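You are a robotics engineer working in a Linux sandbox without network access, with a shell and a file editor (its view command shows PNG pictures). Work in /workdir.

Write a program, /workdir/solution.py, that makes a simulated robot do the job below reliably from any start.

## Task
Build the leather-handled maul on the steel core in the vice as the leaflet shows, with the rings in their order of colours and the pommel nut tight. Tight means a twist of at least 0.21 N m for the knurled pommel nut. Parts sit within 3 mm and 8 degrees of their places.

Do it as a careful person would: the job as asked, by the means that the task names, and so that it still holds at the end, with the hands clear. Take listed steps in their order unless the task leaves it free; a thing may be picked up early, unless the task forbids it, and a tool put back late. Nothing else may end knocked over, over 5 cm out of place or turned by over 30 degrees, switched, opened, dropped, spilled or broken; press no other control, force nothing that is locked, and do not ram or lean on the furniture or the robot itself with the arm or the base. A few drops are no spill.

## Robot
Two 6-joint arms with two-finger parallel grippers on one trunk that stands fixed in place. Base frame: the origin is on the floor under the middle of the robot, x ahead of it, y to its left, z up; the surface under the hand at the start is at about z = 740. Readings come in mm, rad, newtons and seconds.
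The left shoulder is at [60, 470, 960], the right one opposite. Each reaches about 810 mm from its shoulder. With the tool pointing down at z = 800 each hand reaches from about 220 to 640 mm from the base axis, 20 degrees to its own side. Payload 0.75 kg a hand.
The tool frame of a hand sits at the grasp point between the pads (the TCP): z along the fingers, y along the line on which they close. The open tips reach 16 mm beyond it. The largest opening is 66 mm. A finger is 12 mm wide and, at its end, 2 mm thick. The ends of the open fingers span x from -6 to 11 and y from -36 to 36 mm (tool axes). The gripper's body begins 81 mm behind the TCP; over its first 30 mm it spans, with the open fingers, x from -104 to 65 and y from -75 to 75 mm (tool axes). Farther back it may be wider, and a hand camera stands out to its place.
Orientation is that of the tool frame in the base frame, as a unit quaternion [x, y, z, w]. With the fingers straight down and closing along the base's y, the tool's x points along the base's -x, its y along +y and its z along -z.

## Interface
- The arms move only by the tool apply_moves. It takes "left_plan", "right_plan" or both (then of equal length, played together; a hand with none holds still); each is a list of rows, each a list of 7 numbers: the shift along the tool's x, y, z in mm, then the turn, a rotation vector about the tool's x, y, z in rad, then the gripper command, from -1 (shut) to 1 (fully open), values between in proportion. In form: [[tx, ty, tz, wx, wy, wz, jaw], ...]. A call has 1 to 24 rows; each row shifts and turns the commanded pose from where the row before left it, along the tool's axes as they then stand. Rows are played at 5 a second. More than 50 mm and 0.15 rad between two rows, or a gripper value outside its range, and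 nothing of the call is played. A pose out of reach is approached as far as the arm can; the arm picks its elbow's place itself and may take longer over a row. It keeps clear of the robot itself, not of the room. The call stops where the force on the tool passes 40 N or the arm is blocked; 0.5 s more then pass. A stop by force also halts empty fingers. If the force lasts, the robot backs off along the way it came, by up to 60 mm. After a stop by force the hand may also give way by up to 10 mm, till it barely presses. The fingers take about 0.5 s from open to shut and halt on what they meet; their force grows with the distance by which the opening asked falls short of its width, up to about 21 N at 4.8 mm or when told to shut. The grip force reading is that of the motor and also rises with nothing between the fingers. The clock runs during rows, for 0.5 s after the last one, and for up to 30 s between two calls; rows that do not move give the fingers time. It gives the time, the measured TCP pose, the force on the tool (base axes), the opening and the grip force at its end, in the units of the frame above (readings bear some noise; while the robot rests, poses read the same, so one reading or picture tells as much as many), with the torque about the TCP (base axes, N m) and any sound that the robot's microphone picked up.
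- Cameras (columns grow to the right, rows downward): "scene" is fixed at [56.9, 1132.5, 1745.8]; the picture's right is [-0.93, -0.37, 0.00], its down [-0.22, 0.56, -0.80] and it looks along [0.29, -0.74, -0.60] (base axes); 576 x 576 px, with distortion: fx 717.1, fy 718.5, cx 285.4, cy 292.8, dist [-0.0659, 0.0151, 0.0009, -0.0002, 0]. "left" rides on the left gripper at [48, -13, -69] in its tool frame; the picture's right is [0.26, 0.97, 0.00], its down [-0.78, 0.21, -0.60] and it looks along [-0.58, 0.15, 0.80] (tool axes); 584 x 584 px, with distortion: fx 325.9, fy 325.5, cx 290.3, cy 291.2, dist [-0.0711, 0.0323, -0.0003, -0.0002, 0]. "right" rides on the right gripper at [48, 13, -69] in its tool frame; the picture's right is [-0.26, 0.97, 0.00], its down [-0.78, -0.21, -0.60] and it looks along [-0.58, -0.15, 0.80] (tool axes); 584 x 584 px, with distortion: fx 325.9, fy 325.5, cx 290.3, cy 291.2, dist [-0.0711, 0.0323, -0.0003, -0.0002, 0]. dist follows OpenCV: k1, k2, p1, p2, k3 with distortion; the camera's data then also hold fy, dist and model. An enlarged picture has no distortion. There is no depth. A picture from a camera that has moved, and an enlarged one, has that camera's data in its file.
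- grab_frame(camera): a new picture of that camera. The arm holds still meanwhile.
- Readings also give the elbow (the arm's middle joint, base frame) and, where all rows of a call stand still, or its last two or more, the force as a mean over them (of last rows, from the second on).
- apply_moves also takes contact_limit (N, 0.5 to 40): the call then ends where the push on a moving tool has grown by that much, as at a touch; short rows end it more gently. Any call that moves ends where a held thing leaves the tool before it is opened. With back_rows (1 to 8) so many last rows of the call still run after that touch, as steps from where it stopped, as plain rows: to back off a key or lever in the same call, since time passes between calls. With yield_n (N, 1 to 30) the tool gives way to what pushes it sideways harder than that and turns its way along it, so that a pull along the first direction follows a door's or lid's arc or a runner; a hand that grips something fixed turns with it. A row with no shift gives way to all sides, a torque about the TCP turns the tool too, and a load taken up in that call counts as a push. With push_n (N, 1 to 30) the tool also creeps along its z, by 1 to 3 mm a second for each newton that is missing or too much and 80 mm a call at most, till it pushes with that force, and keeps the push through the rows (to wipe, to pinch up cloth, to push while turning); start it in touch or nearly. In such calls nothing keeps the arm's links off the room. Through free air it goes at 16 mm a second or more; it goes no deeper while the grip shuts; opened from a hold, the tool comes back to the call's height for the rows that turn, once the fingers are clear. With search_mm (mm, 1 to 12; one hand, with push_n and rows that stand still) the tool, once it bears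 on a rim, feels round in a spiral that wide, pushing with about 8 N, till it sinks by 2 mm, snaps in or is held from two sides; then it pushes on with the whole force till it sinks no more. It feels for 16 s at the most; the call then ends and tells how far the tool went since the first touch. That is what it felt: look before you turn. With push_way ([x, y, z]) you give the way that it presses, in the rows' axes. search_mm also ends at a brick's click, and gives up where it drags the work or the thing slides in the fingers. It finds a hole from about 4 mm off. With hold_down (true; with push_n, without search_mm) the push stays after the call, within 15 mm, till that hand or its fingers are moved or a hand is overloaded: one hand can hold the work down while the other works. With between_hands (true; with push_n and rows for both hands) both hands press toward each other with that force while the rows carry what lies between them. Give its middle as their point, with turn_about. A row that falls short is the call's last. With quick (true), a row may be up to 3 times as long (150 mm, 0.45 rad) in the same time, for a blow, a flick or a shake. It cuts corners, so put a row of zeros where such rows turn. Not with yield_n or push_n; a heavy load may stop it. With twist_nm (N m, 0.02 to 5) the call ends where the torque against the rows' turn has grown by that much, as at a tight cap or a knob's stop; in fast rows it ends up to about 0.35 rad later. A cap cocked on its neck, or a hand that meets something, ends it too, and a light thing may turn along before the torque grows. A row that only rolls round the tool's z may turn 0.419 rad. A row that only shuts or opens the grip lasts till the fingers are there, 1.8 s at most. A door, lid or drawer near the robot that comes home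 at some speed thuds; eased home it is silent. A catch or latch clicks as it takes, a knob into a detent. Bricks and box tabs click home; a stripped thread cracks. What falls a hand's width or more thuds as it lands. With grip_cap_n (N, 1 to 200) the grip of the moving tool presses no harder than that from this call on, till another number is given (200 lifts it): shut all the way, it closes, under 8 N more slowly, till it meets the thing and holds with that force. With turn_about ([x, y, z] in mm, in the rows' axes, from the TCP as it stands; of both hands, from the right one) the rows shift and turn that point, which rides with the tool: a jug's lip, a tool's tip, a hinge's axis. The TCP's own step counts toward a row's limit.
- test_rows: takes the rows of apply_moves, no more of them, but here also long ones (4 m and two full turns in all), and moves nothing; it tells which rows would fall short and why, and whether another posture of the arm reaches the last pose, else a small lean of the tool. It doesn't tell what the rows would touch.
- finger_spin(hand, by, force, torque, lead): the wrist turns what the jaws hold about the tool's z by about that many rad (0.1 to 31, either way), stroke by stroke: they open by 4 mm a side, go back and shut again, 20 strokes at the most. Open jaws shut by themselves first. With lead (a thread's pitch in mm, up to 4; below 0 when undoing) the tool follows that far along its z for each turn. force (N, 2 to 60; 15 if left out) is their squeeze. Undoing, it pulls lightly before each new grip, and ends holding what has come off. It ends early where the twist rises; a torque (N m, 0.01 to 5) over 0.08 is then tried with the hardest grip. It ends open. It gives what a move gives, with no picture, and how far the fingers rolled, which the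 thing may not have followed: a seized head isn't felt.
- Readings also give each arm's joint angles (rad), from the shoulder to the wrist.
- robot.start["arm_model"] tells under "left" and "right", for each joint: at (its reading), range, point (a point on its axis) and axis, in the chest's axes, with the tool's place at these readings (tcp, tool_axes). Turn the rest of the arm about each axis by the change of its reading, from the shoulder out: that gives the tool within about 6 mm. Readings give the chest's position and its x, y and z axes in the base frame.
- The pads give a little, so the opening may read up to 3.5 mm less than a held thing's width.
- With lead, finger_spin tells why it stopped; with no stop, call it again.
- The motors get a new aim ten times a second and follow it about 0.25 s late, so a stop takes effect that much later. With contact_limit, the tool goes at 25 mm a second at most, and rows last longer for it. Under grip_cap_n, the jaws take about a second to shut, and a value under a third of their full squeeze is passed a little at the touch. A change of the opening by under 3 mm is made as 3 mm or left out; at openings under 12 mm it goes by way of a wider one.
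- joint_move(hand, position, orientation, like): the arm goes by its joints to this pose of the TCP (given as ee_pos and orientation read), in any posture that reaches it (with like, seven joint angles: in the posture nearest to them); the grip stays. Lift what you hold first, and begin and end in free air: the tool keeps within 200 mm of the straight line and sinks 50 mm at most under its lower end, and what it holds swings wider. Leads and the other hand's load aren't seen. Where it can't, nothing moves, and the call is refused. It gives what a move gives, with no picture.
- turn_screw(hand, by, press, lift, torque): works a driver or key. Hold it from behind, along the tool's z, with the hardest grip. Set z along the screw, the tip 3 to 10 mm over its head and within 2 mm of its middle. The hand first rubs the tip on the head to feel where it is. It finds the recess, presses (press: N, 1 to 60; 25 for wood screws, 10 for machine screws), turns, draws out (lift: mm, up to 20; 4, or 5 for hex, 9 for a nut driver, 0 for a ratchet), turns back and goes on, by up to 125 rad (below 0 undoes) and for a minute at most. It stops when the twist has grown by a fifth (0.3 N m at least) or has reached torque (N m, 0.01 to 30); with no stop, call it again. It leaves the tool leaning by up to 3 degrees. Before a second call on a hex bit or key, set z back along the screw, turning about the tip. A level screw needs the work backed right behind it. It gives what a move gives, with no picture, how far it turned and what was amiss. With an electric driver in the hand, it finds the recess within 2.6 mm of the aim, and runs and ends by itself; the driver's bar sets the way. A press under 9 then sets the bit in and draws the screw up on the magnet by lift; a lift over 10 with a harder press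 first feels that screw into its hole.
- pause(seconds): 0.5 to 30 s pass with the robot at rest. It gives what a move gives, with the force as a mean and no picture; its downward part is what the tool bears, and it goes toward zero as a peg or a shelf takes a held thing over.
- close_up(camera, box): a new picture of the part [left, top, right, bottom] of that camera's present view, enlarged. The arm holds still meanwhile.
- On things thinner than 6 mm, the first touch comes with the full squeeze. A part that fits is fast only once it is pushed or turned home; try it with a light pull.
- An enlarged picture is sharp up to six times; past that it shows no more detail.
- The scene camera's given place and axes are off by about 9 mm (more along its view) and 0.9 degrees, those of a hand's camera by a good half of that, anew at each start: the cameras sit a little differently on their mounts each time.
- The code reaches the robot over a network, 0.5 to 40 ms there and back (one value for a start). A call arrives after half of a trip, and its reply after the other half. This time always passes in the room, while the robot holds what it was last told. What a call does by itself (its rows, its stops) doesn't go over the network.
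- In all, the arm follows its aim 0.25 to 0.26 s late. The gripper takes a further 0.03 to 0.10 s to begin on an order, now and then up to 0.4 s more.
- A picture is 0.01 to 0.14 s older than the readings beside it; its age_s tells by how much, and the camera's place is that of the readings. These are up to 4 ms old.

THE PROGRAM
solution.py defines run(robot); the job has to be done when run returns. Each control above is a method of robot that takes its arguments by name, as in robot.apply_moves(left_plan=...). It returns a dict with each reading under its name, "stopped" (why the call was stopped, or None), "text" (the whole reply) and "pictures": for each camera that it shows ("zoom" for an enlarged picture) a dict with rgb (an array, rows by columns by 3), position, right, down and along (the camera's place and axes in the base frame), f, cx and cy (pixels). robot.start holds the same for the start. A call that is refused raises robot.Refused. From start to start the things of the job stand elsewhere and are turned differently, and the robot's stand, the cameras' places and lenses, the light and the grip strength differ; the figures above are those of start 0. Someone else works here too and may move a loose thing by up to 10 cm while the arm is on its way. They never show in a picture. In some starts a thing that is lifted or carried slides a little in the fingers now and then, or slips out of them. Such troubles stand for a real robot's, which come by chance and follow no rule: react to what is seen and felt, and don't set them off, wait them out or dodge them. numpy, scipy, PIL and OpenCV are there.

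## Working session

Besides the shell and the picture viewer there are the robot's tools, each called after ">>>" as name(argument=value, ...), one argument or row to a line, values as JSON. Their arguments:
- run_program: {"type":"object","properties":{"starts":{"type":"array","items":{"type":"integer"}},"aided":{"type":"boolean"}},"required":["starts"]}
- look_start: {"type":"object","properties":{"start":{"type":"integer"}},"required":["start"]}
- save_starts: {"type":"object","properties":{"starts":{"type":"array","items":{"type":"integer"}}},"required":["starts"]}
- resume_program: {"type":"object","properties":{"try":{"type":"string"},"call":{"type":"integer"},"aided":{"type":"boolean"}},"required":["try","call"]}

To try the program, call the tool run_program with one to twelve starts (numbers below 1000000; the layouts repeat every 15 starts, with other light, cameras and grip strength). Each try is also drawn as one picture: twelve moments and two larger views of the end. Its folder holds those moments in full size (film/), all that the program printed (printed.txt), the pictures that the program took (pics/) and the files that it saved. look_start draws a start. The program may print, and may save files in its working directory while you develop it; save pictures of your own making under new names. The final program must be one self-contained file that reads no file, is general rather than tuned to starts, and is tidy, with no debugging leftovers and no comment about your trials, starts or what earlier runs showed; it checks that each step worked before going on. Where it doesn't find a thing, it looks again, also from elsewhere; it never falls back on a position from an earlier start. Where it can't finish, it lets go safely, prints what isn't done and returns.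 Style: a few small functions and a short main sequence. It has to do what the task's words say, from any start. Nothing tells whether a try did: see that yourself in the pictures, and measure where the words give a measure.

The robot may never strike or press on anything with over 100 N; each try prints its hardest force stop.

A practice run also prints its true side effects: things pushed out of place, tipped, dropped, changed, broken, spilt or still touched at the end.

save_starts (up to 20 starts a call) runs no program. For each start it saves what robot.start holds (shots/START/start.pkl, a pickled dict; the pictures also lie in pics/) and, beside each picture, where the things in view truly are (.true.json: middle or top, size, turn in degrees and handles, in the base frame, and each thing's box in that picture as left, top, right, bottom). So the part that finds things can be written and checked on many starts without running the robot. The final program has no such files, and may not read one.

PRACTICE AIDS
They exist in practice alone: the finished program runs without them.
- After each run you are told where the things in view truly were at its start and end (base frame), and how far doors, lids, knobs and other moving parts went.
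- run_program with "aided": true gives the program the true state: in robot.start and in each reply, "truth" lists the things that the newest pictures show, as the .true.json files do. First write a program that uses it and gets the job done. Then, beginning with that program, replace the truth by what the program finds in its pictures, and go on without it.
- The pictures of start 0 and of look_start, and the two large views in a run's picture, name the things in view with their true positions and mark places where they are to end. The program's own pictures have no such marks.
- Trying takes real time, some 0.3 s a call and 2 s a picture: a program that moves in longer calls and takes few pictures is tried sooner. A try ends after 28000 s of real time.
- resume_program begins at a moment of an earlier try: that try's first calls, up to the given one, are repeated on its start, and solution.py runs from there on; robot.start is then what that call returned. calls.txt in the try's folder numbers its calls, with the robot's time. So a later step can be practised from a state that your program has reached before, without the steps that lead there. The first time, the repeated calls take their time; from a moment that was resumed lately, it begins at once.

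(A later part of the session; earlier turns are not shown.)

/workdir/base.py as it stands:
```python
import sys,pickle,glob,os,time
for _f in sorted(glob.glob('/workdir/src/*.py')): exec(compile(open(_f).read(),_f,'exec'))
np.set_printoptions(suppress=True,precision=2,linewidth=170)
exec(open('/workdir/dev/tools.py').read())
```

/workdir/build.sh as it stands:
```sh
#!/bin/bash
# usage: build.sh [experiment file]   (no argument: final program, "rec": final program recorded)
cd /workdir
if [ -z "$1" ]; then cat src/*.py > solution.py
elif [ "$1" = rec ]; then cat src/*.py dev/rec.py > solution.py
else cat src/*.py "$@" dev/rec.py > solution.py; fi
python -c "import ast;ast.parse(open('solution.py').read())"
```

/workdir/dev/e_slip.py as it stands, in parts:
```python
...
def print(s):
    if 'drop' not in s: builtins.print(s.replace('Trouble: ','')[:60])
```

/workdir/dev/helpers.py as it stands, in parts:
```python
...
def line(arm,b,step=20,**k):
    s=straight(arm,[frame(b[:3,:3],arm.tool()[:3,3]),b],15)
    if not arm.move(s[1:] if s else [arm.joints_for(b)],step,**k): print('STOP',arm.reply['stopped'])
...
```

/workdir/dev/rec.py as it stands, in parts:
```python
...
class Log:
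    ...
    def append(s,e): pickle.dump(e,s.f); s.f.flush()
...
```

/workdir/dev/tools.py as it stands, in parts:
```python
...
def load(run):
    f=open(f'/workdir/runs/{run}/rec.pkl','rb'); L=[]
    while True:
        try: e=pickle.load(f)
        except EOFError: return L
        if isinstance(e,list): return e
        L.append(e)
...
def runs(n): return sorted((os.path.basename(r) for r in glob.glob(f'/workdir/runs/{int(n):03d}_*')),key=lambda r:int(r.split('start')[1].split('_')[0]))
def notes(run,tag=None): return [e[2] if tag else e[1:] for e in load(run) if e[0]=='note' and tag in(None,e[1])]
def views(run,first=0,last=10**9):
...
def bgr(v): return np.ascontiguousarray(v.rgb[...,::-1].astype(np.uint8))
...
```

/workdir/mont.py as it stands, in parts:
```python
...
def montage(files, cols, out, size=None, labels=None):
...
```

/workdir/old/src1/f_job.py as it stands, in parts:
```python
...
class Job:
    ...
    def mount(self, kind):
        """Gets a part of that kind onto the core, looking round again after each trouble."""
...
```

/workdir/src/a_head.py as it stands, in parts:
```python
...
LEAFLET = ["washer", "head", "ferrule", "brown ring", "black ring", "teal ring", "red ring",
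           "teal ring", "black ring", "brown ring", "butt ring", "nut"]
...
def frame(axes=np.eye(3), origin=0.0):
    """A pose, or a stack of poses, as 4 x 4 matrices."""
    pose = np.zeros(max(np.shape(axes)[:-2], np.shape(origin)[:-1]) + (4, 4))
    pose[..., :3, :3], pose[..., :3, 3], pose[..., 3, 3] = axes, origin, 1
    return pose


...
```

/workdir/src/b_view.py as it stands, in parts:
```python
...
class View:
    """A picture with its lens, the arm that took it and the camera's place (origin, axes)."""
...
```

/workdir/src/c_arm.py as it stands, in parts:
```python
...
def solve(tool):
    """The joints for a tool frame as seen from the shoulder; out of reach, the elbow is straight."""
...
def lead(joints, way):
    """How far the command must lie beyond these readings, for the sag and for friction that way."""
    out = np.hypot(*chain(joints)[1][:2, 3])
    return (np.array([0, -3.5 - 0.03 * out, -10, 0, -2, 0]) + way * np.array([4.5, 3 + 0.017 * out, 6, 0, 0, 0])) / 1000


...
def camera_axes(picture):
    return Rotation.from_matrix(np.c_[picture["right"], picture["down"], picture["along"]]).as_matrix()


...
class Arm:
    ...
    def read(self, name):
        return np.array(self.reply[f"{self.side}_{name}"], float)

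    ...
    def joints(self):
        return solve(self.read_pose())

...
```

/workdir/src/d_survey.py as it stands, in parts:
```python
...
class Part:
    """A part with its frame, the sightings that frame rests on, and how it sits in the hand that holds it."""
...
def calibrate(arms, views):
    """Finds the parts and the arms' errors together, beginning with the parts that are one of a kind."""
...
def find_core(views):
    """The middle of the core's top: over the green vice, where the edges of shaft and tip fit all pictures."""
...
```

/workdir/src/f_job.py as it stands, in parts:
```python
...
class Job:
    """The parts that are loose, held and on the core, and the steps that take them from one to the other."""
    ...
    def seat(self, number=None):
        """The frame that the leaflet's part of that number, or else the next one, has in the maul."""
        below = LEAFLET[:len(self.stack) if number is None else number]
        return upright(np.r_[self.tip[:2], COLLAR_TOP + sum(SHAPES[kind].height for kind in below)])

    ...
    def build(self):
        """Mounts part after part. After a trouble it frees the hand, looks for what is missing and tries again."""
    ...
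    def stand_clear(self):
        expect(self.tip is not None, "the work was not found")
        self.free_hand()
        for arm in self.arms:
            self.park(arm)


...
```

>>> run_program(
  starts=[213,214],
  aided=true,
)

```text
start 213: the program ran to its end; ended at 1147 s after 482 calls; force stops 0; side effects: none; picture: runs/052_start213/film.png
truly, at the start (base frame, mm): wide brass washer middle [347.0, 32.0, 744.0], turned 55.0 degrees; maul head middle [548.0, 182.0, 775.0], turned 135.0 degrees; tapered brass ferrule middle [449.0, -244.0, 748.0], turned 171.0 degrees; leather handle ring middle [392.0, -294.0, 747.0], turned -6.0 degrees; leather handle ring middle [341.0, -157.0, 747.0], turned -4.0 degrees; leather handle ring middle [585.0, -89.0, 747.0], turned -150.0 degrees; leather handle ring middle [521.0, -212.0, 747.0], turned 104.0 degrees; leather handle ring middle [467.0, 171.0, 747.0], turned 106.0 degrees; leather handle ring middle [540.0, -288.0, 747.0], turned -36.0 degrees; leather handle ring middle [479.0, 62.0, 747.0], turned 94.0 degrees; steel butt ring middle [434.0, -146.0, 745.0], turned -120.0 degrees; knurled pommel nut middle [550.0, 14.0, 751.0], turned 153.0 degrees
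truly, at the end (base frame, mm): wide brass washer middle [465.0, -30.0, 778.0], turned 51.0 degrees; maul head middle [465.0, -30.0, 818.0], turned 124.0 degrees; tapered brass ferrule middle [465.0, -30.0, 861.0], turned 152.0 degrees; leather handle ring middle [465.0, -30.0, 959.0], turned 13.0 degrees; leather handle ring middle [465.0, -30.0, 890.0], turned -4.0 degrees; leather handle ring middle [465.0, -30.0, 904.0], turned -142.0 degrees; leather handle ring middle [465.0, -30.0, 918.0], turned 134.0 degrees; leather handle ring middle [465.0, -30.0, 932.0], turned 65.0 degrees; leather handle ring middle [465.0, -30.0, 946.0], turned -10.0 degrees; leather handle ring middle [465.0, -30.0, 876.0], turned 118.0 degrees; steel butt ring middle [465.0, -30.0, 971.0], turned -143.0 degrees; knurled pommel nut middle [465.0, -30.0, 988.0], turned 141.0 degrees
The nut took a twist of 0.35 N m.
The maul is built and its nut is tight.

start 214: the program ran to its end; ended at 1178 s after 490 calls; force stops 0; side effects: none; picture: runs/052_start214/film.png
truly, at the start (base frame, mm): wide brass washer middle [471.0, -274.0, 744.0], turned 51.0 degrees; maul head middle [378.0, -83.0, 775.0], turned -91.0 degrees; tapered brass ferrule middle [598.0, -354.0, 748.0], turned 166.0 degrees; leather handle ring middle [374.0, 11.0, 747.0], turned 60.0 degrees; leather handle ring middle [471.0, 238.0, 747.0], turned 162.0 degrees; leather handle ring middle [285.0, -374.0, 747.0], turned 52.0 degrees; leather handle ring middle [623.0, -247.0, 747.0], turned -59.0 degrees; leather handle ring middle [455.0, 90.0, 747.0], turned -97.0 degrees; leather handle ring middle [486.0, -413.0, 747.0], turned 111.0 degrees; leather handle ring middle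 [576.0, -103.0, 747.0], turned -98.0 degrees; steel butt ring middle [549.0, -231.0, 745.0], turned -39.0 degrees; knurled pommel nut middle [352.0, -294.0, 751.0], turned 48.0 degrees
truly, at the end (base frame, mm): wide brass washer middle [465.0, -130.0, 778.0], turned 96.0 degrees; maul head middle [465.0, -130.0, 818.0], turned -94.0 degrees; tapered brass ferrule middle [465.0, -130.0, 861.0], turned -115.0 degrees; leather handle ring middle [465.0, -130.0, 876.0], turned 98.0 degrees; leather handle ring middle [465.0, -130.0, 945.0], turned 151.0 degrees; leather handle ring middle [465.0, -130.0, 932.0], turned 21.0 degrees; leather handle ring middle [465.0, -130.0, 918.0], turned -40.0 degrees; leather handle ring middle [465.0, -130.0, 904.0], turned -121.0 degrees; leather handle ring middle [465.0, -130.0, 890.0], turned 110.0 degrees; leather handle ring middle [465.0, -130.0, 959.0], turned -136.0 degrees; steel butt ring middle [465.0, -130.0, 971.0], turned -39.0 degrees; knurled pommel nut middle [465.0, -130.0, 988.0], turned 36.0 degrees
Trouble: the butt ring did not come up.
The nut took a twist of 0.28 N m.
The maul is built and its nut is tight.
```

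```bash
cd /workdir && cat runs/051_start214/pics/005_left.json; echo; cat runs/051_start214/pics/000_left.json; echo; sed -n 84,104p runs/051_start214/calls.txt | tr '\n' ';'; echo; grep -n grab_frame runs/051_start213/calls.txt | awk '{split($1,a,":"); if (a[1]-p>10) print $0; p=a[1]}' | head -8; grep close_up runs/051_start213/calls.txt | tail -3
```

```text
{"position": [165.4, 400.4, 1184.4], "right": [0.2596, 0.9574, -0.1268], "down": [0.4567, -0.006, 0.8896], "along": [0.8509, -0.2887, -0.4387], "f": 325.9, "cx": 290.3, "cy": 291.2, "fy": 325.5, "dist": [-0.0711, 0.0323, -0.0003, -0.0002, 0], "model": "radial", "age_s": 0.022}
{"position": [254.0, 458.2, 1225.9], "right": [-0.2629, 0.9649, 0.0057], "down": [0.7852, 0.2106, 0.5824], "along": [0.5606, 0.1576, -0.813], "f": 325.9, "cx": 290.3, "cy": 291.2, "fy": 325.5, "dist": [-0.0711, 0.0323, -0.0003, -0.0002, 0], "model": "radial", "age_s": 0.043}
84 184.5 s apply_moves;85 186.6 s apply_moves;86 186.6 s grab_frame;87 189.5 s apply_moves;88 189.6 s grab_frame;89 192.5 s apply_moves;90 192.5 s grab_frame;91 194.6 s apply_moves;92 194.7 s grab_frame;93 199.8 s apply_moves;94 199.8 s grab_frame;95 202.9 s apply_moves;96 202.9 s grab_frame;97 208.3 s apply_moves;98 209.2 s apply_moves;99 209.2 s grab_frame;100 212.2 s apply_moves;101 212.2 s grab_frame;102 217.5 s apply_moves;103 219.2 s apply_moves;104 219.2 s grab_frame;
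118:118 277.9 s grab_frame
377:377 849.8 s grab_frame
357 808.9 s close_up
361 814.1 s close_up
365 825.7 s close_up
```

>>> save_starts(
  starts=[213,214],
)

```text
shots/213: start.pkl, pics/000_scene.true.json, pics/000_right.true.json, pics/000_left.true.json
shots/214: start.pkl, pics/000_scene.true.json, pics/000_right.true.json, pics/000_left.true.json
```

```bash
cd /workdir && sed -n 76,86p runs/051_start214/calls.txt | tr '\n' ';'; echo; sed -n 365,378p runs/051_start213/calls.txt | tr '\n' ';'; cat > dev/unrec.py <<'E'
import pickle,json,glob
def from_pics(robot,run,start,built):
    """Job rebuilt from the first survey of an unrecorded run."""
    now=robot.start; robot.start=pickle.load(open(f'/workdir/shots/{start}/start.pkl','rb')); J=Job(robot)
    fs=[f for f in sorted(glob.glob(f'/workdir/runs/{run}/pics/*.json')) if '/000_' not in f and 'zoom' not in f and 'true' not in f][:20]
    for f in fs:
        p=json.load(open(f)); p['rgb']=cv2.imread(f[:-4]+'png')[...,::-1]; a=J.arms['right' in f[-12:]]
        R=camera_axes(p)@a.mount[:3,:3].T; J.views.append(View(p,a,solve(frame(R,np.array(p['position'])-R@a.mount[:3,3]-a.shoulder))))
    J.marks=calibrate(J.arms,J.views); J.loose=list(J.marks); J.tip=find_core(J.views)
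    for n,k in enumerate(LEAFLET[:built+1]):
        J.loose.remove([p for p in J.loose if p.kind==k][0])
        if n<built: J.stack.append(Part(k,J.seat()))
    for a in J.arms: a.reply=now; a.ahead=lead(a.joints(),a.way); a.jaw=float(np.clip(2*a.read('finger_gap')/66-1,-1,1))
    return J
def run(robot):
    first=robot.start['clock']<500
    J=from_pics(robot,*(('051_start214',214,1) if first else ('051_start213',213,11)))
    if first:
        global LEAFLET
        sl=J.slide_on
        def once(): sl(); raise SystemError
        J.slide_on=once
    try: J.build()
    except SystemError: pass
    J.stand_clear(); print(len(J.stack))
E
./build.sh dev/unrec.py
```

```text
76 166.2 s apply_moves;77 167.6 s apply_moves;78 169.1 s apply_moves;79 170.6 s apply_moves;80 172.5 s apply_moves;81 176.5 s apply_moves;82 178.0 s apply_moves;83 180.2 s apply_moves;84 184.5 s apply_moves;85 186.6 s apply_moves;86 186.6 s grab_frame;
365 825.7 s close_up;366 829.3 s apply_moves;367 830.7 s apply_moves;368 832.0 s apply_moves;369 833.3 s apply_moves;370 835.0 s apply_moves;371 837.1 s apply_moves;372 842.7 s apply_moves;373 844.0 s apply_moves;374 845.9 s apply_moves;375 847.6 s apply_moves;376 849.8 s apply_moves;377 849.8 s grab_frame;378 852.7 s apply_moves;
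```

>>> resume_program(
  try="051_start214",
  call=84,
)

```text
start 214: the program ran to its end; ended at 420 s after 92 calls; force stops 0; side effects: none; picture: runs/054_start214/film.png
truly, at the start (base frame, mm): wide brass washer middle [471.0, -274.0, 744.0], turned 51.0 degrees; maul head middle [378.0, -83.0, 775.0], turned -91.0 degrees; tapered brass ferrule middle [598.0, -354.0, 748.0], turned 166.0 degrees; leather handle ring middle [374.0, 11.0, 747.0], turned 60.0 degrees; leather handle ring middle [471.0, 238.0, 747.0], turned 162.0 degrees; leather handle ring middle [285.0, -374.0, 747.0], turned 52.0 degrees; leather handle ring middle [623.0, -247.0, 747.0], turned -59.0 degrees; leather handle ring middle [455.0, 90.0, 747.0], turned -97.0 degrees; leather handle ring middle [486.0, -413.0, 747.0], turned 111.0 degrees; leather handle ring middle [576.0, -103.0, 747.0], turned -98.0 degrees; steel butt ring middle [549.0, -231.0, 745.0], turned -39.0 degrees; knurled pommel nut middle [352.0, -294.0, 751.0], turned 48.0 degrees
truly, at the end (base frame, mm): wide brass washer middle [465.0, -130.0, 778.0], turned 92.0 degrees; maul head middle [465.0, -129.0, 818.0], turned 88.0 degrees; tapered brass ferrule middle [598.0, -354.0, 748.0], turned 166.0 degrees; leather handle ring middle [374.0, 11.0, 747.0], turned 60.0 degrees; leather handle ring middle [471.0, 238.0, 747.0], turned 162.0 degrees; leather handle ring middle [285.0, -374.0, 747.0], turned 52.0 degrees; leather handle ring middle [623.0, -247.0, 747.0], turned -59.0 degrees; leather handle ring middle [455.0, 90.0, 747.0], turned -97.0 degrees; leather handle ring middle [486.0, -413.0, 747.0], turned 111.0 degrees; leather handle ring middle [576.0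, -103.0, 747.0], turned -98.0 degrees; steel butt ring middle [549.0, -231.0, 745.0], turned -39.0 degrees; knurled pommel nut middle [352.0, -294.0, 751.0], turned 48.0 degrees
2
```

>>> resume_program(
  try="051_start213",
  call=375,
)

```text
start 213: the program ran to its end; ended at 1380 s after 227 calls; force stops 0; side effects: none; picture: runs/055_start213/film.png
truly, at the start (base frame, mm): wide brass washer middle [347.0, 32.0, 744.0], turned 55.0 degrees; maul head middle [548.0, 182.0, 775.0], turned 135.0 degrees; tapered brass ferrule middle [449.0, -244.0, 748.0], turned 171.0 degrees; leather handle ring middle [392.0, -294.0, 747.0], turned -6.0 degrees; leather handle ring middle [341.0, -157.0, 747.0], turned -4.0 degrees; leather handle ring middle [585.0, -89.0, 747.0], turned -150.0 degrees; leather handle ring middle [521.0, -212.0, 747.0], turned 104.0 degrees; leather handle ring middle [467.0, 171.0, 747.0], turned 106.0 degrees; leather handle ring middle [540.0, -288.0, 747.0], turned -36.0 degrees; leather handle ring middle [479.0, 62.0, 747.0], turned 94.0 degrees; steel butt ring middle [434.0, -146.0, 745.0], turned -120.0 degrees; knurled pommel nut middle [550.0, 14.0, 751.0], turned 153.0 degrees
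truly, at the end (base frame, mm): wide brass washer middle [465.0, -30.0, 778.0], turned 98.0 degrees; maul head middle [465.0, -30.0, 818.0], turned 118.0 degrees; tapered brass ferrule middle [465.0, -30.0, 861.0], turned -102.0 degrees; leather handle ring middle [465.0, -30.0, 959.0], turned 42.0 degrees; leather handle ring middle [465.0, -30.0, 890.0], turned -5.0 degrees; leather handle ring middle [465.0, -30.0, 904.0], turned -142.0 degrees; leather handle ring middle [465.0, -30.0, 918.0], turned 123.0 degrees; leather handle ring middle [465.0, -30.0, 932.0], turned 54.0 degrees; leather handle ring middle [465.0, -30.0, 946.0], turned 3.0 degrees; leather handle ring middle [465.0, -30.0, 876.0], turned 124.0 degrees; steel butt ring middle [465.0, -30.0, 971.0], turned -143.0 degrees; knurled pommel nut middle [465.0, -30.0, 988.0], turned -29.0 degrees
The nut took a twist of 0.36 N m.
12
```

View /workdir/runs/054_start214/film.png

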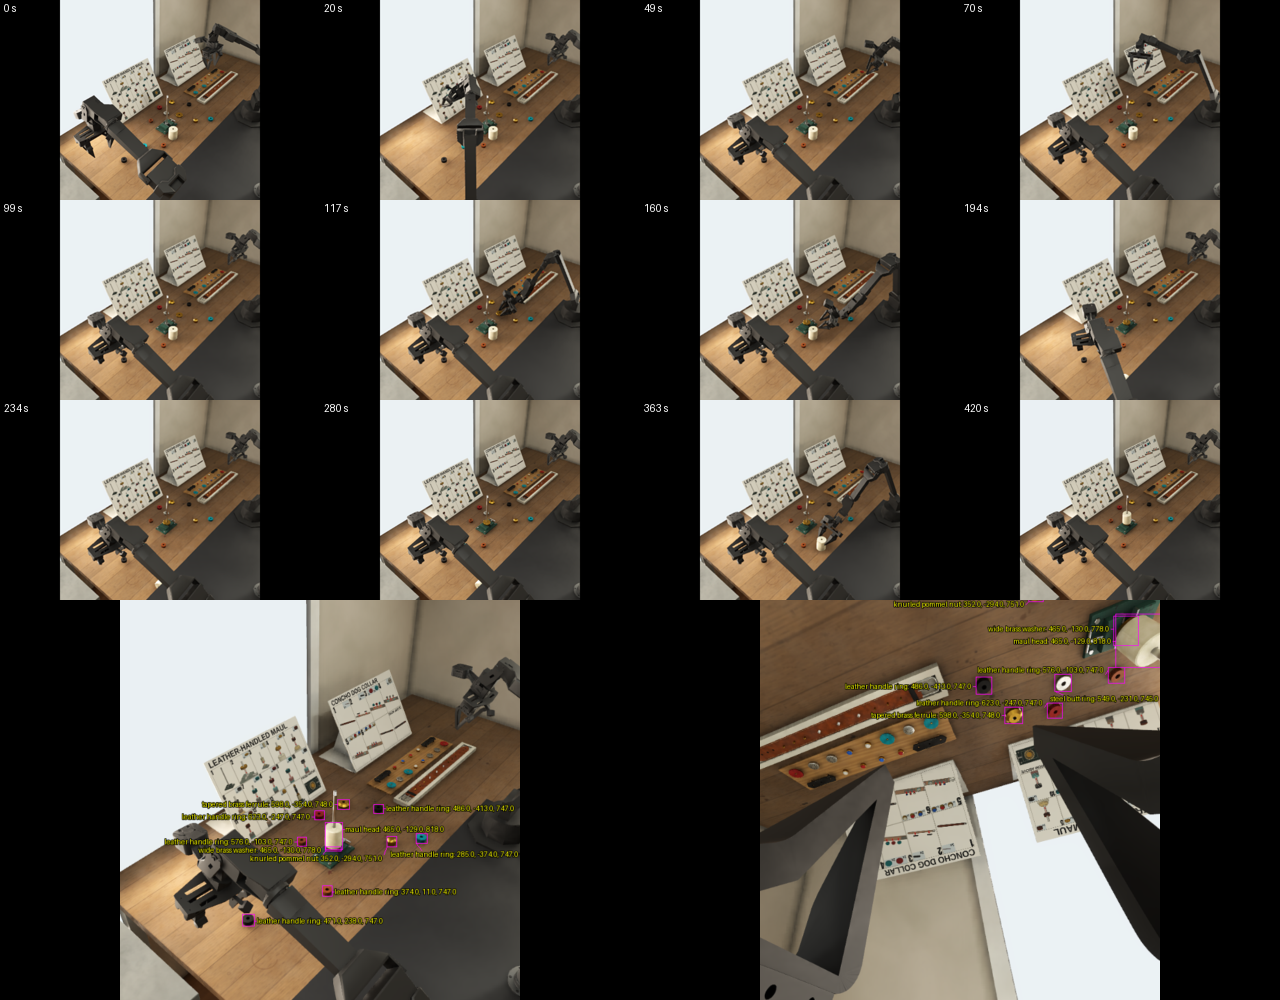

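```bash
cd /workdir && cat show.py; python show.py 54 214 0 100 2>&1 | cut -c1-170 | head -40; python show.py 55 213 0 120 2>&1 | cut -c1-170 | head -24
```

```text
from base import *
def fmt(x):
    if isinstance(x,(str,bool,np.bool_)) or x is None: return str(x)
    if isinstance(x,list): return ','.join(map(str,x))
    if isinstance(x,np.ndarray): return str(np.round(x,1).tolist()).replace(' ','') if x.ndim==1 else fmt(x[:3,3])+'t%.0f'%np.degrees(np.arccos(np.clip(x[2,2],-1,1)))
    return '%.1f'%x
if __name__=='__main__':
  for r in runs(sys.argv[1]):
    if len(sys.argv)>2 and sys.argv[2]!='-' and not r.endswith('start'+sys.argv[2]): continue
    a,b=(int(sys.argv[3]),int(sys.argv[4])) if len(sys.argv)>3 else (0,10**9)
    print('==',r); line=''
    for tag,d in notes(r):
        if tag in('state','truth') or not a<=d[0]<=b: continue
        if tag in('sight','missing'): print(line); line='#%d'%d[0]
        line+=' |'+tag+(' #%d'%d[0] if tag in('trouble','room') else '')+' '+' '.join(fmt(x) for x in d[1:])
    print(line)
== 054_start214
 |cal 12.0 128.0 0.2 0.4 |core [466.9,-123.6,989.4] 1.8
#46 |missing head |try [200.4,256.8,766.5] 89.6 2.7 6.9 |try [456.5,-499.3,764.3] 0.0 1.3 4.2 |try [133.3,375.6,779.1] 90.2 1.2 2.7 |try [476.7,-193.4,752.2] 0.0 1.2 1.7 
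#51 |sight head [0.1,-0.1] 5.5 1.0 |pick l 75.0 [1.5,0.0,0.7] -3.8 |route -18.3 |route 20.9 |grasp [5.5,0.2,0.3] -3.4 0.0 |put 9.3 [290.2,-48.0,744.0] 0.5 |route 21.2 |ro
#72 |sight head [-0.3,6.5] 5.5 1.0 |pick r 50.0 [0.0,0.0,-0.4] -1.2 |route -8.0 |route 9.4 |route 25.0 |grasp [-1.6,0.7,0.1] 0.2 0.0 |at [0.3,0.8,3.3] |in [-0.0,-0.3,-31.
== 055_start213
 |cal 12.0 159.0 0.2 0.4 |core [468.6,-29.9,989.4] 1.6
#46 |missing nut |try [191.9,396.4,739.6] 0.0 1.8 7.0 |try [461.0,-27.1,976.2] 0.0 1.6 0.0 |try [462.6,-27.5,975.3] 0.0 1.5 0.0 |found nut [191.9,396.4,740.0]t0 |route 31
#51 |sight nut [0.1,0.3] 2.6 1.0 |pick l -35.0 [-0.7,0.0,-0.7] -0.6 |route 11.9 |route 15.1 |route 32.1 |grasp [0.0,-0.1,0.1] 0.1 0.0 |put 0.2 [289.1,89.7,740.2] 0.5 |rou
#71 |sight nut [-0.3,-1.3] 2.5 1.0 |pick r 30.0 [0.7,0.0,-0.6] -0.6 |route 2.9 |route 24.0 |grasp [0.3,0.8,0.2] -0.1 0.0 |at [-0.2,-0.0,4.6] |in [-0.3,0.6,-3.3] |pull 0.1
```

```bash
cd /workdir && ./build.sh dev/e_slip.py && cat > sab.py <<'E'
from base import *
from show import fmt
for r in runs(sys.argv[1]):
    print('==',r); line=''
    for tag,d in notes(r):
        if tag=='sab': print(line); line='#%d %s %s'%(d[0],d[1],np.round(d[2]).astype(int).tolist())
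        elif not line: continue
        elif tag=='found': line+=' |#%d %s'%(d[0],(d[1][:3] if d[1] not in line[:16] else '')+('None' if d[2] is None else str(np.round(d[2][:3,3]).astype(int).tolist()).replace(' ','')+'t%.0f'%np.degrees(np.arccos(np.clip(d[2][2,2],-1,1)))))
        elif tag=='put': line+=' put%.0f'%d[1]
        elif tag=='trouble': line+=' !'
        elif tag=='seat': line+=' +'
    print(line)
E
```

```text
(no output)
```

>>> run_program(
  starts=[300,301,302,303],
  aided=true,
)

```text
start 300: the program ran to its end; ended at 2740 s after 1228 calls; force stops 0; side effects: maul head was dropped, not set down; picture: runs/056_start300/film.png
truly, at the start (base frame, mm): wide brass washer middle [306.0, 114.0, 744.0], turned -59.0 degrees; maul head middle [439.0, 413.0, 775.0], turned -57.0 degrees; tapered brass ferrule middle [582.0, -34.0, 748.0], turned -111.0 degrees; leather handle ring middle [398.0, -26.0, 747.0], turned 73.0 degrees; leather handle ring middle [331.0, -34.0, 747.0], turned 64.0 degrees; leather handle ring middle [639.0, 68.0, 747.0], turned -12.0 degrees; leather handle ring middle [486.0, 289.0, 747.0], turned -86.0 degrees; leather handle ring middle [625.0, 275.0, 747.0], turned -153.0 degrees; leather handle ring middle [374.0, 268.0, 747.0], turned 91.0 degrees; leather handle ring middle [496.0, -56.0, 747.0], turned -60.0 degrees; steel butt ring middle [384.0, 61.0, 745.0], turned 169.0 degrees; knurled pommel nut middle [547.0, 134.0, 751.0], turned -38.0 degrees
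truly, at the end (base frame, mm): wide brass washer middle [465.0, 120.0, 778.0], turned 15.0 degrees; tapered brass ferrule middle [582.0, -34.0, 748.0], turned -111.0 degrees; leather handle ring middle [398.0, -26.0, 747.0], turned 73.0 degrees; leather handle ring middle [331.0, -34.0, 747.0], turned 64.0 degrees; leather handle ring middle [639.0, 68.0, 747.0], turned -12.0 degrees; leather handle ring middle [486.0, 289.0, 747.0], turned -86.0 degrees; leather handle ring middle [625.0, 275.0, 747.0], turned -153.0 degrees; leather handle ring middle [374.0, 268.0, 747.0], turned 91.0 degrees; leather handle ring middle [496.0, -56.0, 747.0], turned -60.0 degrees; steel butt ring middle [384.0, 61.0, 745.0], turned 169.0 degrees; knurled pommel nut middle [547.0, 134.0, 751.0], turned -38.0 degrees; dog collar middle [440.0, -512.0, 755.0], turned -90.0 degrees
no head is in sight.
the head is not where it was.
no head is in sight.
no head is in sight.
no head is in sight.
no head is in sight.
no head is in sight.
no head is in sight.
no head is in sight.
no head is in sight.
no head is in sight.
no head is in sight.
no head is in sight.
the fingers did not close on the head.
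no head is in sight.
no head is in sight.
the head is not where it was.
no head is in sight.
no head is in sight.
Not done: head, ferrule, brown ring, black ring, teal ring,

start 301: the program ran to its end; ended at 5042 s after 2435 calls; force stops 0; side effects: maul nut on the floor; maul head was dropped, not set down; maul nut was dropped, not set down; maul ferrule was dropped, not set down; picture: runs/056_start301/film.png
truly, at the start (base frame, mm): wide brass washer middle [367.0, 208.0, 744.0], turned 120.0 degrees; maul head middle [463.0, 350.0, 775.0], turned -81.0 degrees; tapered brass ferrule middle [370.0, -83.0, 748.0], turned -142.0 degrees; leather handle ring middle [461.0, -103.0, 747.0], turned -51.0 degrees; leather handle ring middle [567.0, 393.0, 747.0], turned 90.0 degrees; leather handle ring middle [540.0, 101.0, 747.0], turned 168.0 degrees; leather handle ring middle [271.0, 242.0, 747.0], turned -169.0 degrees; leather handle ring middle [364.0, 374.0, 747.0], turned 55.0 degrees; leather handle ring middle [439.0, 57.0, 747.0], turned 95.0 degrees; leather handle ring middle [612.0, 78.0, 747.0], turned -28.0 degrees; steel butt ring middle [561.0, 196.0, 745.0], turned -43.0 degrees; knurled pommel nut middle [628.0, -45.0, 751.0], turned -172.0 degrees; dog collar middle [440.0, -462.0, 755.0], turned -90.0 degrees
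truly, at the end (base frame, mm): wide brass washer middle [465.0, 170.0, 778.0], turned -163.0 degrees; maul head middle [465.0, 170.0, 818.0], turned 71.0 degrees; tapered brass ferrule middle [465.0, 170.0, 861.0], turned -14.0 degrees; leather handle ring middle [465.0, 170.0, 876.0], turned 8.0 degrees; leather handle ring middle [465.0, 170.0, 890.0], turned 20.0 degrees; leather handle ring middle [465.0, 170.0, 904.0], turned 94.0 degrees; leather handle ring middle [465.0, 170.0, 918.0], turned -77.0 degrees; leather handle ring middle [465.0, 170.0, 931.0], turned 84.0 degrees; leather handle ring middle [465.0, 170.0, 945.0], turned 80.0 degrees; leather handle ring middle [465.0, 170.0, 959.0], turned -27.0 degrees; steel butt ring middle [465.0, 170.0, 971.0], turned 17.0 degrees; knurled pommel nut middle [-69.0, 228.0, 14.0], turned 122.0 degrees; dog collar middle [440.0, -462.0, 755.0], turned -90.0 degrees
the left hand cannot reach there.
the left hand cannot reach there.
the head is not where it was.
the red ring is not where it was.
the black ring is not where it was.
the fingers did not close on the brown ring.
the left hand stopped in row 17 (left hand): the held thing 
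no nut is in sight.
no nut is in sight.
no nut is in sight.
no nut is in sight.
no nut is in sight.
no nut is in sight.
no nut is in sight.
no nut is in sight.
no nut is in sight.
no nut is in sight.
no nut is in sight.
no nut is in sight.
no nut is in sight.
no nut is in sight.
no nut is in sight.
no nut is in sight.
no nut is in sight.
no nut is in sight.
no nut is in sight.
no nut is in sight.
Not done: nut.

start 302: the program ran to its end; ended at 3601 s after 1696 calls; force stops 0; side effects: maul nut was dropped, not set down; maul head was dropped, not set down; maul butt was dropped, not set down; maul ferrule was dropped, not set down; picture: runs/056_start302/film.png
truly, at the start (base frame, mm): wide brass washer middle [374.0, 196.0, 744.0], turned -49.0 degrees; maul head middle [599.0, 220.0, 775.0], turned -80.0 degrees; tapered brass ferrule middle [307.0, 35.0, 748.0], turned -175.0 degrees; leather handle ring middle [249.0, -60.0, 747.0], turned -172.0 degrees; leather handle ring middle [570.0, 1.0, 747.0], turned -176.0 degrees; leather handle ring middle [626.0, 32.0, 747.0], turned -44.0 degrees; leather handle ring middle [466.0, -98.0, 747.0], turned -119.0 degrees; leather handle ring middle [293.0, 257.0, 747.0], turned 118.0 degrees; leather handle ring middle [321.0, -116.0, 747.0], turned -144.0 degrees; leather handle ring middle [466.0, 129.0, 747.0], turned -170.0 degrees; steel butt ring middle [565.0, -89.0, 745.0], turned 105.0 degrees; knurled pommel nut middle [384.0, -3.0, 751.0], turned -81.0 degrees
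truly, at the end (base frame, mm): wide brass washer middle [465.0, 20.0, 778.0], turned 9.0 degrees; maul head middle [465.0, 20.0, 818.0], turned -2.0 degrees; tapered brass ferrule middle [465.0, 20.0, 861.0], turned -168.0 degrees; leather handle ring middle [465.0, 20.0, 876.0], turned -121.0 degrees; leather handle ring middle [465.0, 20.0, 945.0], turned 173.0 degrees; leather handle ring middle [465.0, 20.0, 904.0], turned -23.0 degrees; leather handle ring middle [465.0, 20.0, 918.0], turned -149.0 degrees; leather handle ring middle [465.0, 20.0, 931.0], turned 141.0 degrees; leather handle ring middle [465.0, 20.0, 890.0], turned -123.0 degrees; leather handle ring middle [465.0, 20.0, 959.0], turned -168.0 degrees; steel butt ring middle [465.0, 20.0, 971.0], turned 92.0 degrees; knurled pommel nut middle [465.0, 20.0, 997.0], turned -118.0 degrees
no head is in sight.
no teal ring is in sight.
no teal ring is in sight.
no teal ring is in sight.
no teal ring is in sight.
the brown ring is not where it was.
the nut did not come up.
The maul is built and its nut is tight.

start 303: the program ran to its end; ended at 2673 s after 1230 calls; force stops 0; side effects: maul head was dropped, not set down; maul ferrule was dropped, not set down; maul nut was dropped, not set down; maul washer was dropped, not set down; picture: runs/056_start303/film.png
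truly, at the start (base frame, mm): wide brass washer middle [347.0, 32.0, 744.0], turned 55.0 degrees; maul head middle [548.0, 182.0, 775.0], turned 135.0 degrees; tapered brass ferrule middle [449.0, -244.0, 748.0], turned 171.0 degrees; leather handle ring middle [392.0, -294.0, 747.0], turned -6.0 degrees; leather handle ring middle [341.0, -157.0, 747.0], turned -4.0 degrees; leather handle ring middle [585.0, -89.0, 747.0], turned -150.0 degrees; leather handle ring middle [521.0, -212.0, 747.0], turned 104.0 degrees; leather handle ring middle [467.0, 171.0, 747.0], turned 106.0 degrees; leather handle ring middle [540.0, -288.0, 747.0], turned -36.0 degrees; leather handle ring middle [479.0, 62.0, 747.0], turned 94.0 degrees; steel butt ring middle [434.0, -146.0, 745.0], turned -120.0 degrees; knurled pommel nut middle [550.0, 14.0, 751.0], turned 153.0 degrees
truly, at the end (base frame, mm): wide brass washer middle [465.0, -30.0, 778.0], turned 45.0 degrees; maul head middle [465.0, -30.0, 818.0], turned -64.0 degrees; tapered brass ferrule middle [465.0, -30.0, 861.0], turned 2.0 degrees; leather handle ring middle [465.0, -30.0, 959.0], turned 44.0 degrees; leather handle ring middle [465.0, -30.0, 890.0], turned 22.0 degrees; leather handle ring middle [465.0, -30.0, 904.0], turned -142.0 degrees; leather handle ring middle [465.0, -30.0, 918.0], turned 126.0 degrees; leather handle ring middle [465.0, -30.0, 931.0], turned 58.0 degrees; leather handle ring middle [465.0, -30.0, 945.0], turned 56.0 degrees; leather handle ring middle [465.0, -30.0, 876.0], turned 120.0 degrees; steel butt ring middle [465.0, -30.0, 971.0], turned -142.0 degrees; knurled pommel nut middle [465.0, -30.0, 997.0], turned 124.0 degrees
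The maul is built and its nut is tight.
```

```bash
cd /workdir && python sab.py 56 2>&1 | grep -v Warn | sed -E 's/( \|#[0-9]+ None !){3,}/ ...None.../g' | cut -c1-330
```

```text
== 056_start300

#81 head [449, 322, 1085] ! |#134 [172,403,769]t92 put0
#164 head [292, -156, 1080] ! |#218 [222,-104,768]t91 put0
#254 head [454, 113, 1077] ! |#307 None ! |#357 [245,588,763]t60 ! ...None... |#961 [441,-283,760]t86 ! |#1022 None ! |#1072 None ! |#1122 [647,565,762]t59 ! |#1176 None ! |#1226 None !
== 056_start301

#97 head [434, 356, 1097] ! |#150 [436,378,740]t0
#161 head [393, 369, 937] ! |#214 [489,380,767]t90 ! |#272 [488,380,768]t90 ! |#331 [419,376,767]t89 put0
#357 head [291, 174, 989] ! |#410 [298,72,767]t89 put5 ! |#485 [309,199,767]t90 put0
#511 head [289, 174, 1058] ! |#564 [288,161,740]t0
#574 head [331, 214, 1086] ! |#627 [375,91,740]t0 +
#657 ferrule [441, 114, 1073] ! |#710 [464,78,756]t180 put96 |#783 [267,-216,756]t180 put75 |#851 [423,2,756]t180 put72 |#918 [304,-172,740]t0 + + + + ! |#1058 red[230,303,740]t0 + + ! |#1151 bla[594,-23,740]t0 + ! |#1228 bro[543,19,740]t0 + + put0
#1303 nut [301, 227, 1064] ! |#1356 [289,223,740]t0
#1366 nut [337, 254, 1053] ! |#1419 [349,226,755]t90 ! ...None...
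== 056_start302

#82 head [526, 136, 1089] ! |#135 [206,354,768]t89 put0
#160 head [447, 44, 1090] ! |#213 [568,217,767]t90 put0
#245 head [368, 228, 1005] ! |#298 [353,203,740]t0
#310 head [439, 109, 1086] ! |#363 None ! |#413 [215,322,740]t0 +
#449 ferrule [304, 78, 1030] ! |#502 [307,70,740]t0 + +
#554 black ring [311, -93, 932] ! |#608 [313,-90,740]t0 +
#642 teal ring [373, 238, 1068] ! |#695 None + |#767 None + ...None... |#1040 [312,282,740]t0 + + ! |#1144 bro[583,257,740]t0 +
#1177 butt ring [534, -85, 1059] ! |#1230 [548,-106,740]t0 +
#1268 nut [407, 6, 1063] ! |#1321 [360,11,740]t0
#1335 nut [485, 231, 1140] ! |#1388 [194,369,740]t0 ! |#1462 [187,367,740]t0 put23 |#1528 [353,208,740]t0
#1539 nut [387, 204, 1070] ! |#1592 [390,198,764]t180 put72 |#1658 [349,200,755]t90 put0
== 056_start303

#60 washer [341, 78, 1015] ! |#113 [344,73,740]t0 +
#147 head [530, 221, 1111] ! |#200 [516,311,768]t90 put0
#228 head [285, 137, 1040] ! |#281 [256,87,767]t90 put0
#309 head [283, 133, 953] ! |#362 [374,135,767]t90 put0
#394 head [457, 14, 1094] ! |#447 [435,86,740]t0
#458 head [391, 103, 1109] ! |#511 [371,95,740]t0 +
#547 ferrule [426, -277, 1030] ! |#600 [430,-272,740]t0 +
#629 brown ring [476, 42, 1048] ! |#682 [487,92,740]t0 + + +
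#764 red ring [510, -221, 1001] ! |#817 [505,-218,740]t0 + + + + +
#937 nut [554, 106, 989] ! |#990 [557,45,740]t0
#1007 nut [527, 70, 1064] ! |#1060 [548,84,740]t0
#1072 nut [499, 55, 1042] ! |#1125 [491,92,740]t0
#1138 nut [451, 99, 971] ! |#1191 [459,89,740]t0
```

View /workdir/runs/056_start300/film.png

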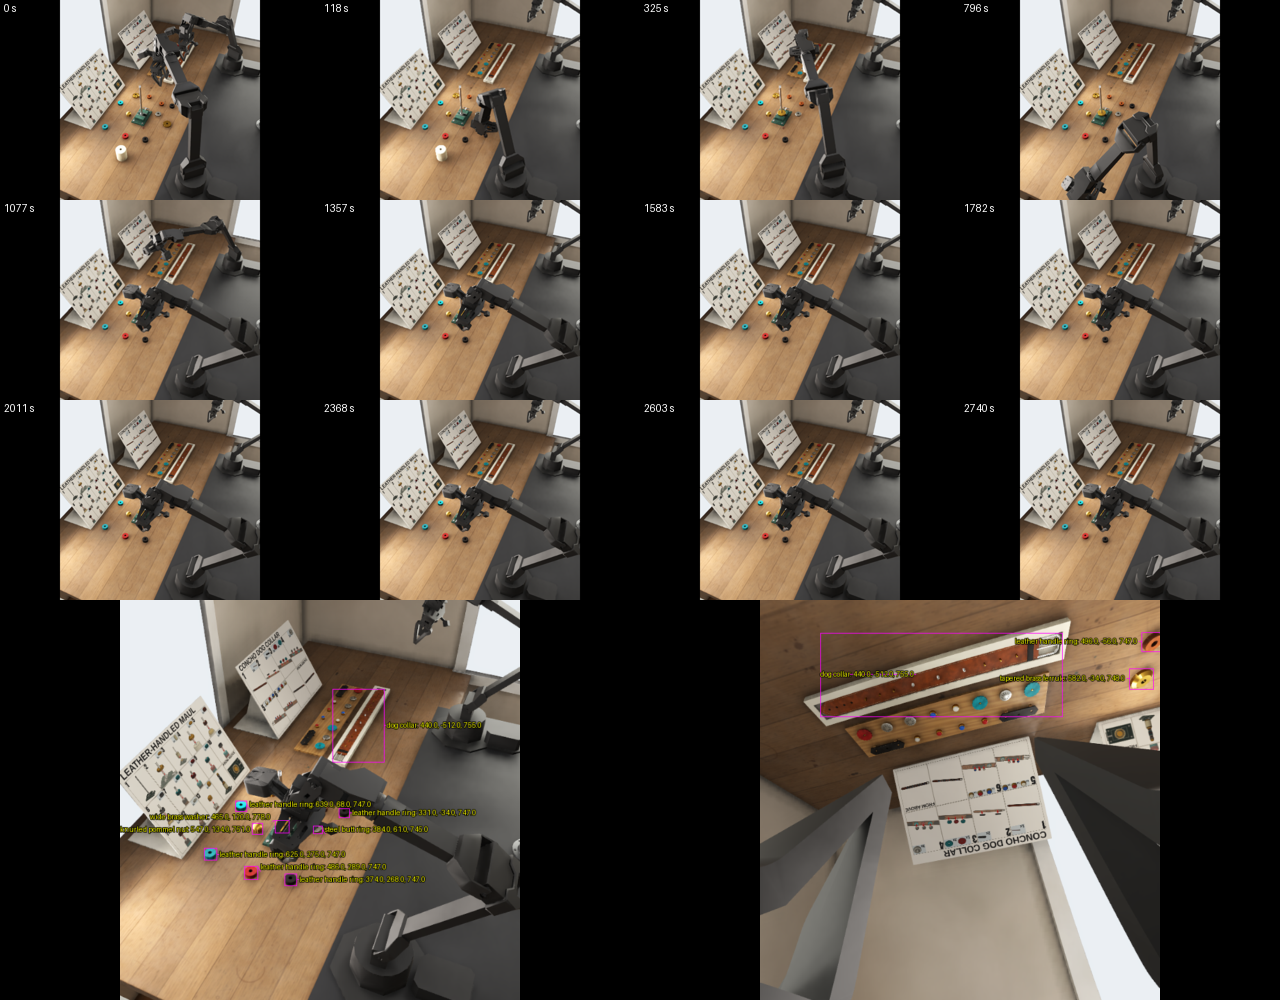

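```bash
cd /workdir && cat > tlost.py <<'E'
from base import *
r=sys.argv[1]; call=int(sys.argv[2]); key=sys.argv[3]
for n,T in notes(r,'truth'):
    if abs(n-call)<70: print(n,[(t['name'],t['middle']) for t in T if key in t['name']])
A,V=views(r,first=call-50,last=call)
for v in V[-20:]: print(v.call,[t['middle'] for t in v.truth or [] if key in t['name']],end=' ')
montage([bgr(v) for v in V[-20:]],5,'v/m.png',290)
E
python tlost.py 056_start300 307 head
```

```text
Traceback (most recent call last):
  File "/workdir/tlost.py", line 4, in <module>
    if abs(n-call)<70: print(n,[(t['name'],t['middle']) for t in T if key in t['name']])
                                           ~^^^^^^^^^^
KeyError: 'middle'
```

View /workdir/v/m.png

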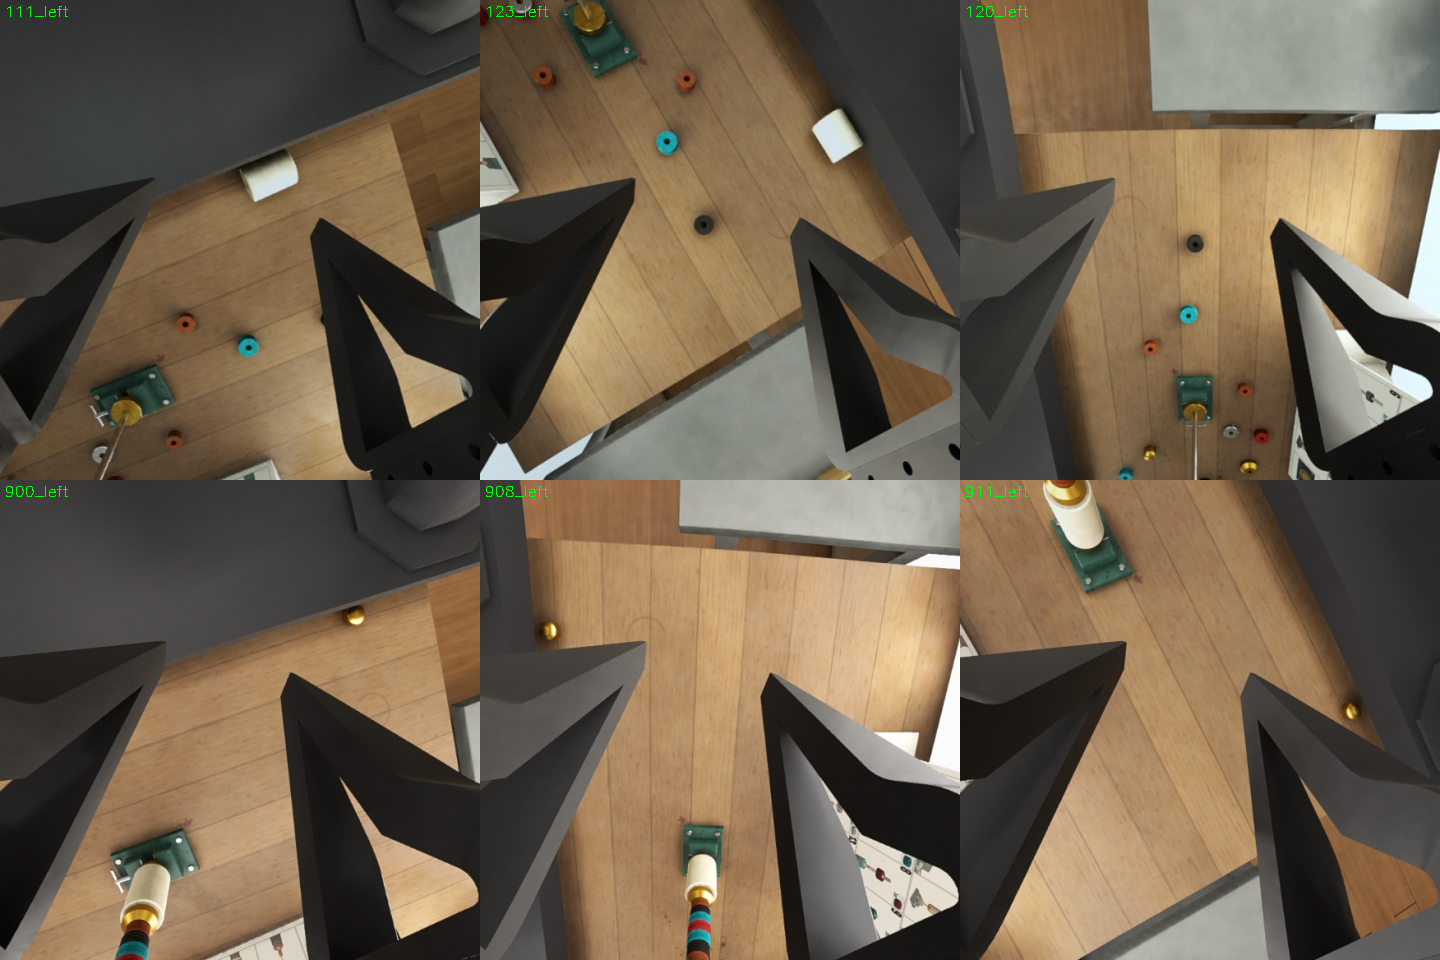

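```bash
cd /workdir && cat > tlost.py <<'E'
from base import *
r=sys.argv[1]; call=int(sys.argv[2]); key=sys.argv[3]
def pos(t): return [v for k,v in t.items() if k in('pos','centre','center','position','at','mid')] or t
for n,T in notes(r,'truth'):
    if abs(n-call)<70: print(n,[pos(t) for t in T if key in t['name']])
A,V=views(r,first=call-50,last=call)
print([(v.call,pos(t)) for v in V[-20:] for t in v.truth or [] if key in t['name']][:3])
montage([bgr(v) for v in V[-20:]],5,'v/m.png',250)
E
python tlost.py 056_start300 307 head | cut -c1-600
```

```text
256 [[[913.0, -129.0, 767.0]]]
307 [[[913.0, -129.0, 767.0]]]
309 [[[913.0, -129.0, 767.0]]]
357 [[[913.0, -129.0, 767.0]]]
362 [[[913.0, -129.0, 767.0]]]
[(261, [[913.0, -129.0, 767.0]]), (263, [[913.0, -129.0, 767.0]]), (265, [[913.0, -129.0, 767.0]])]
```

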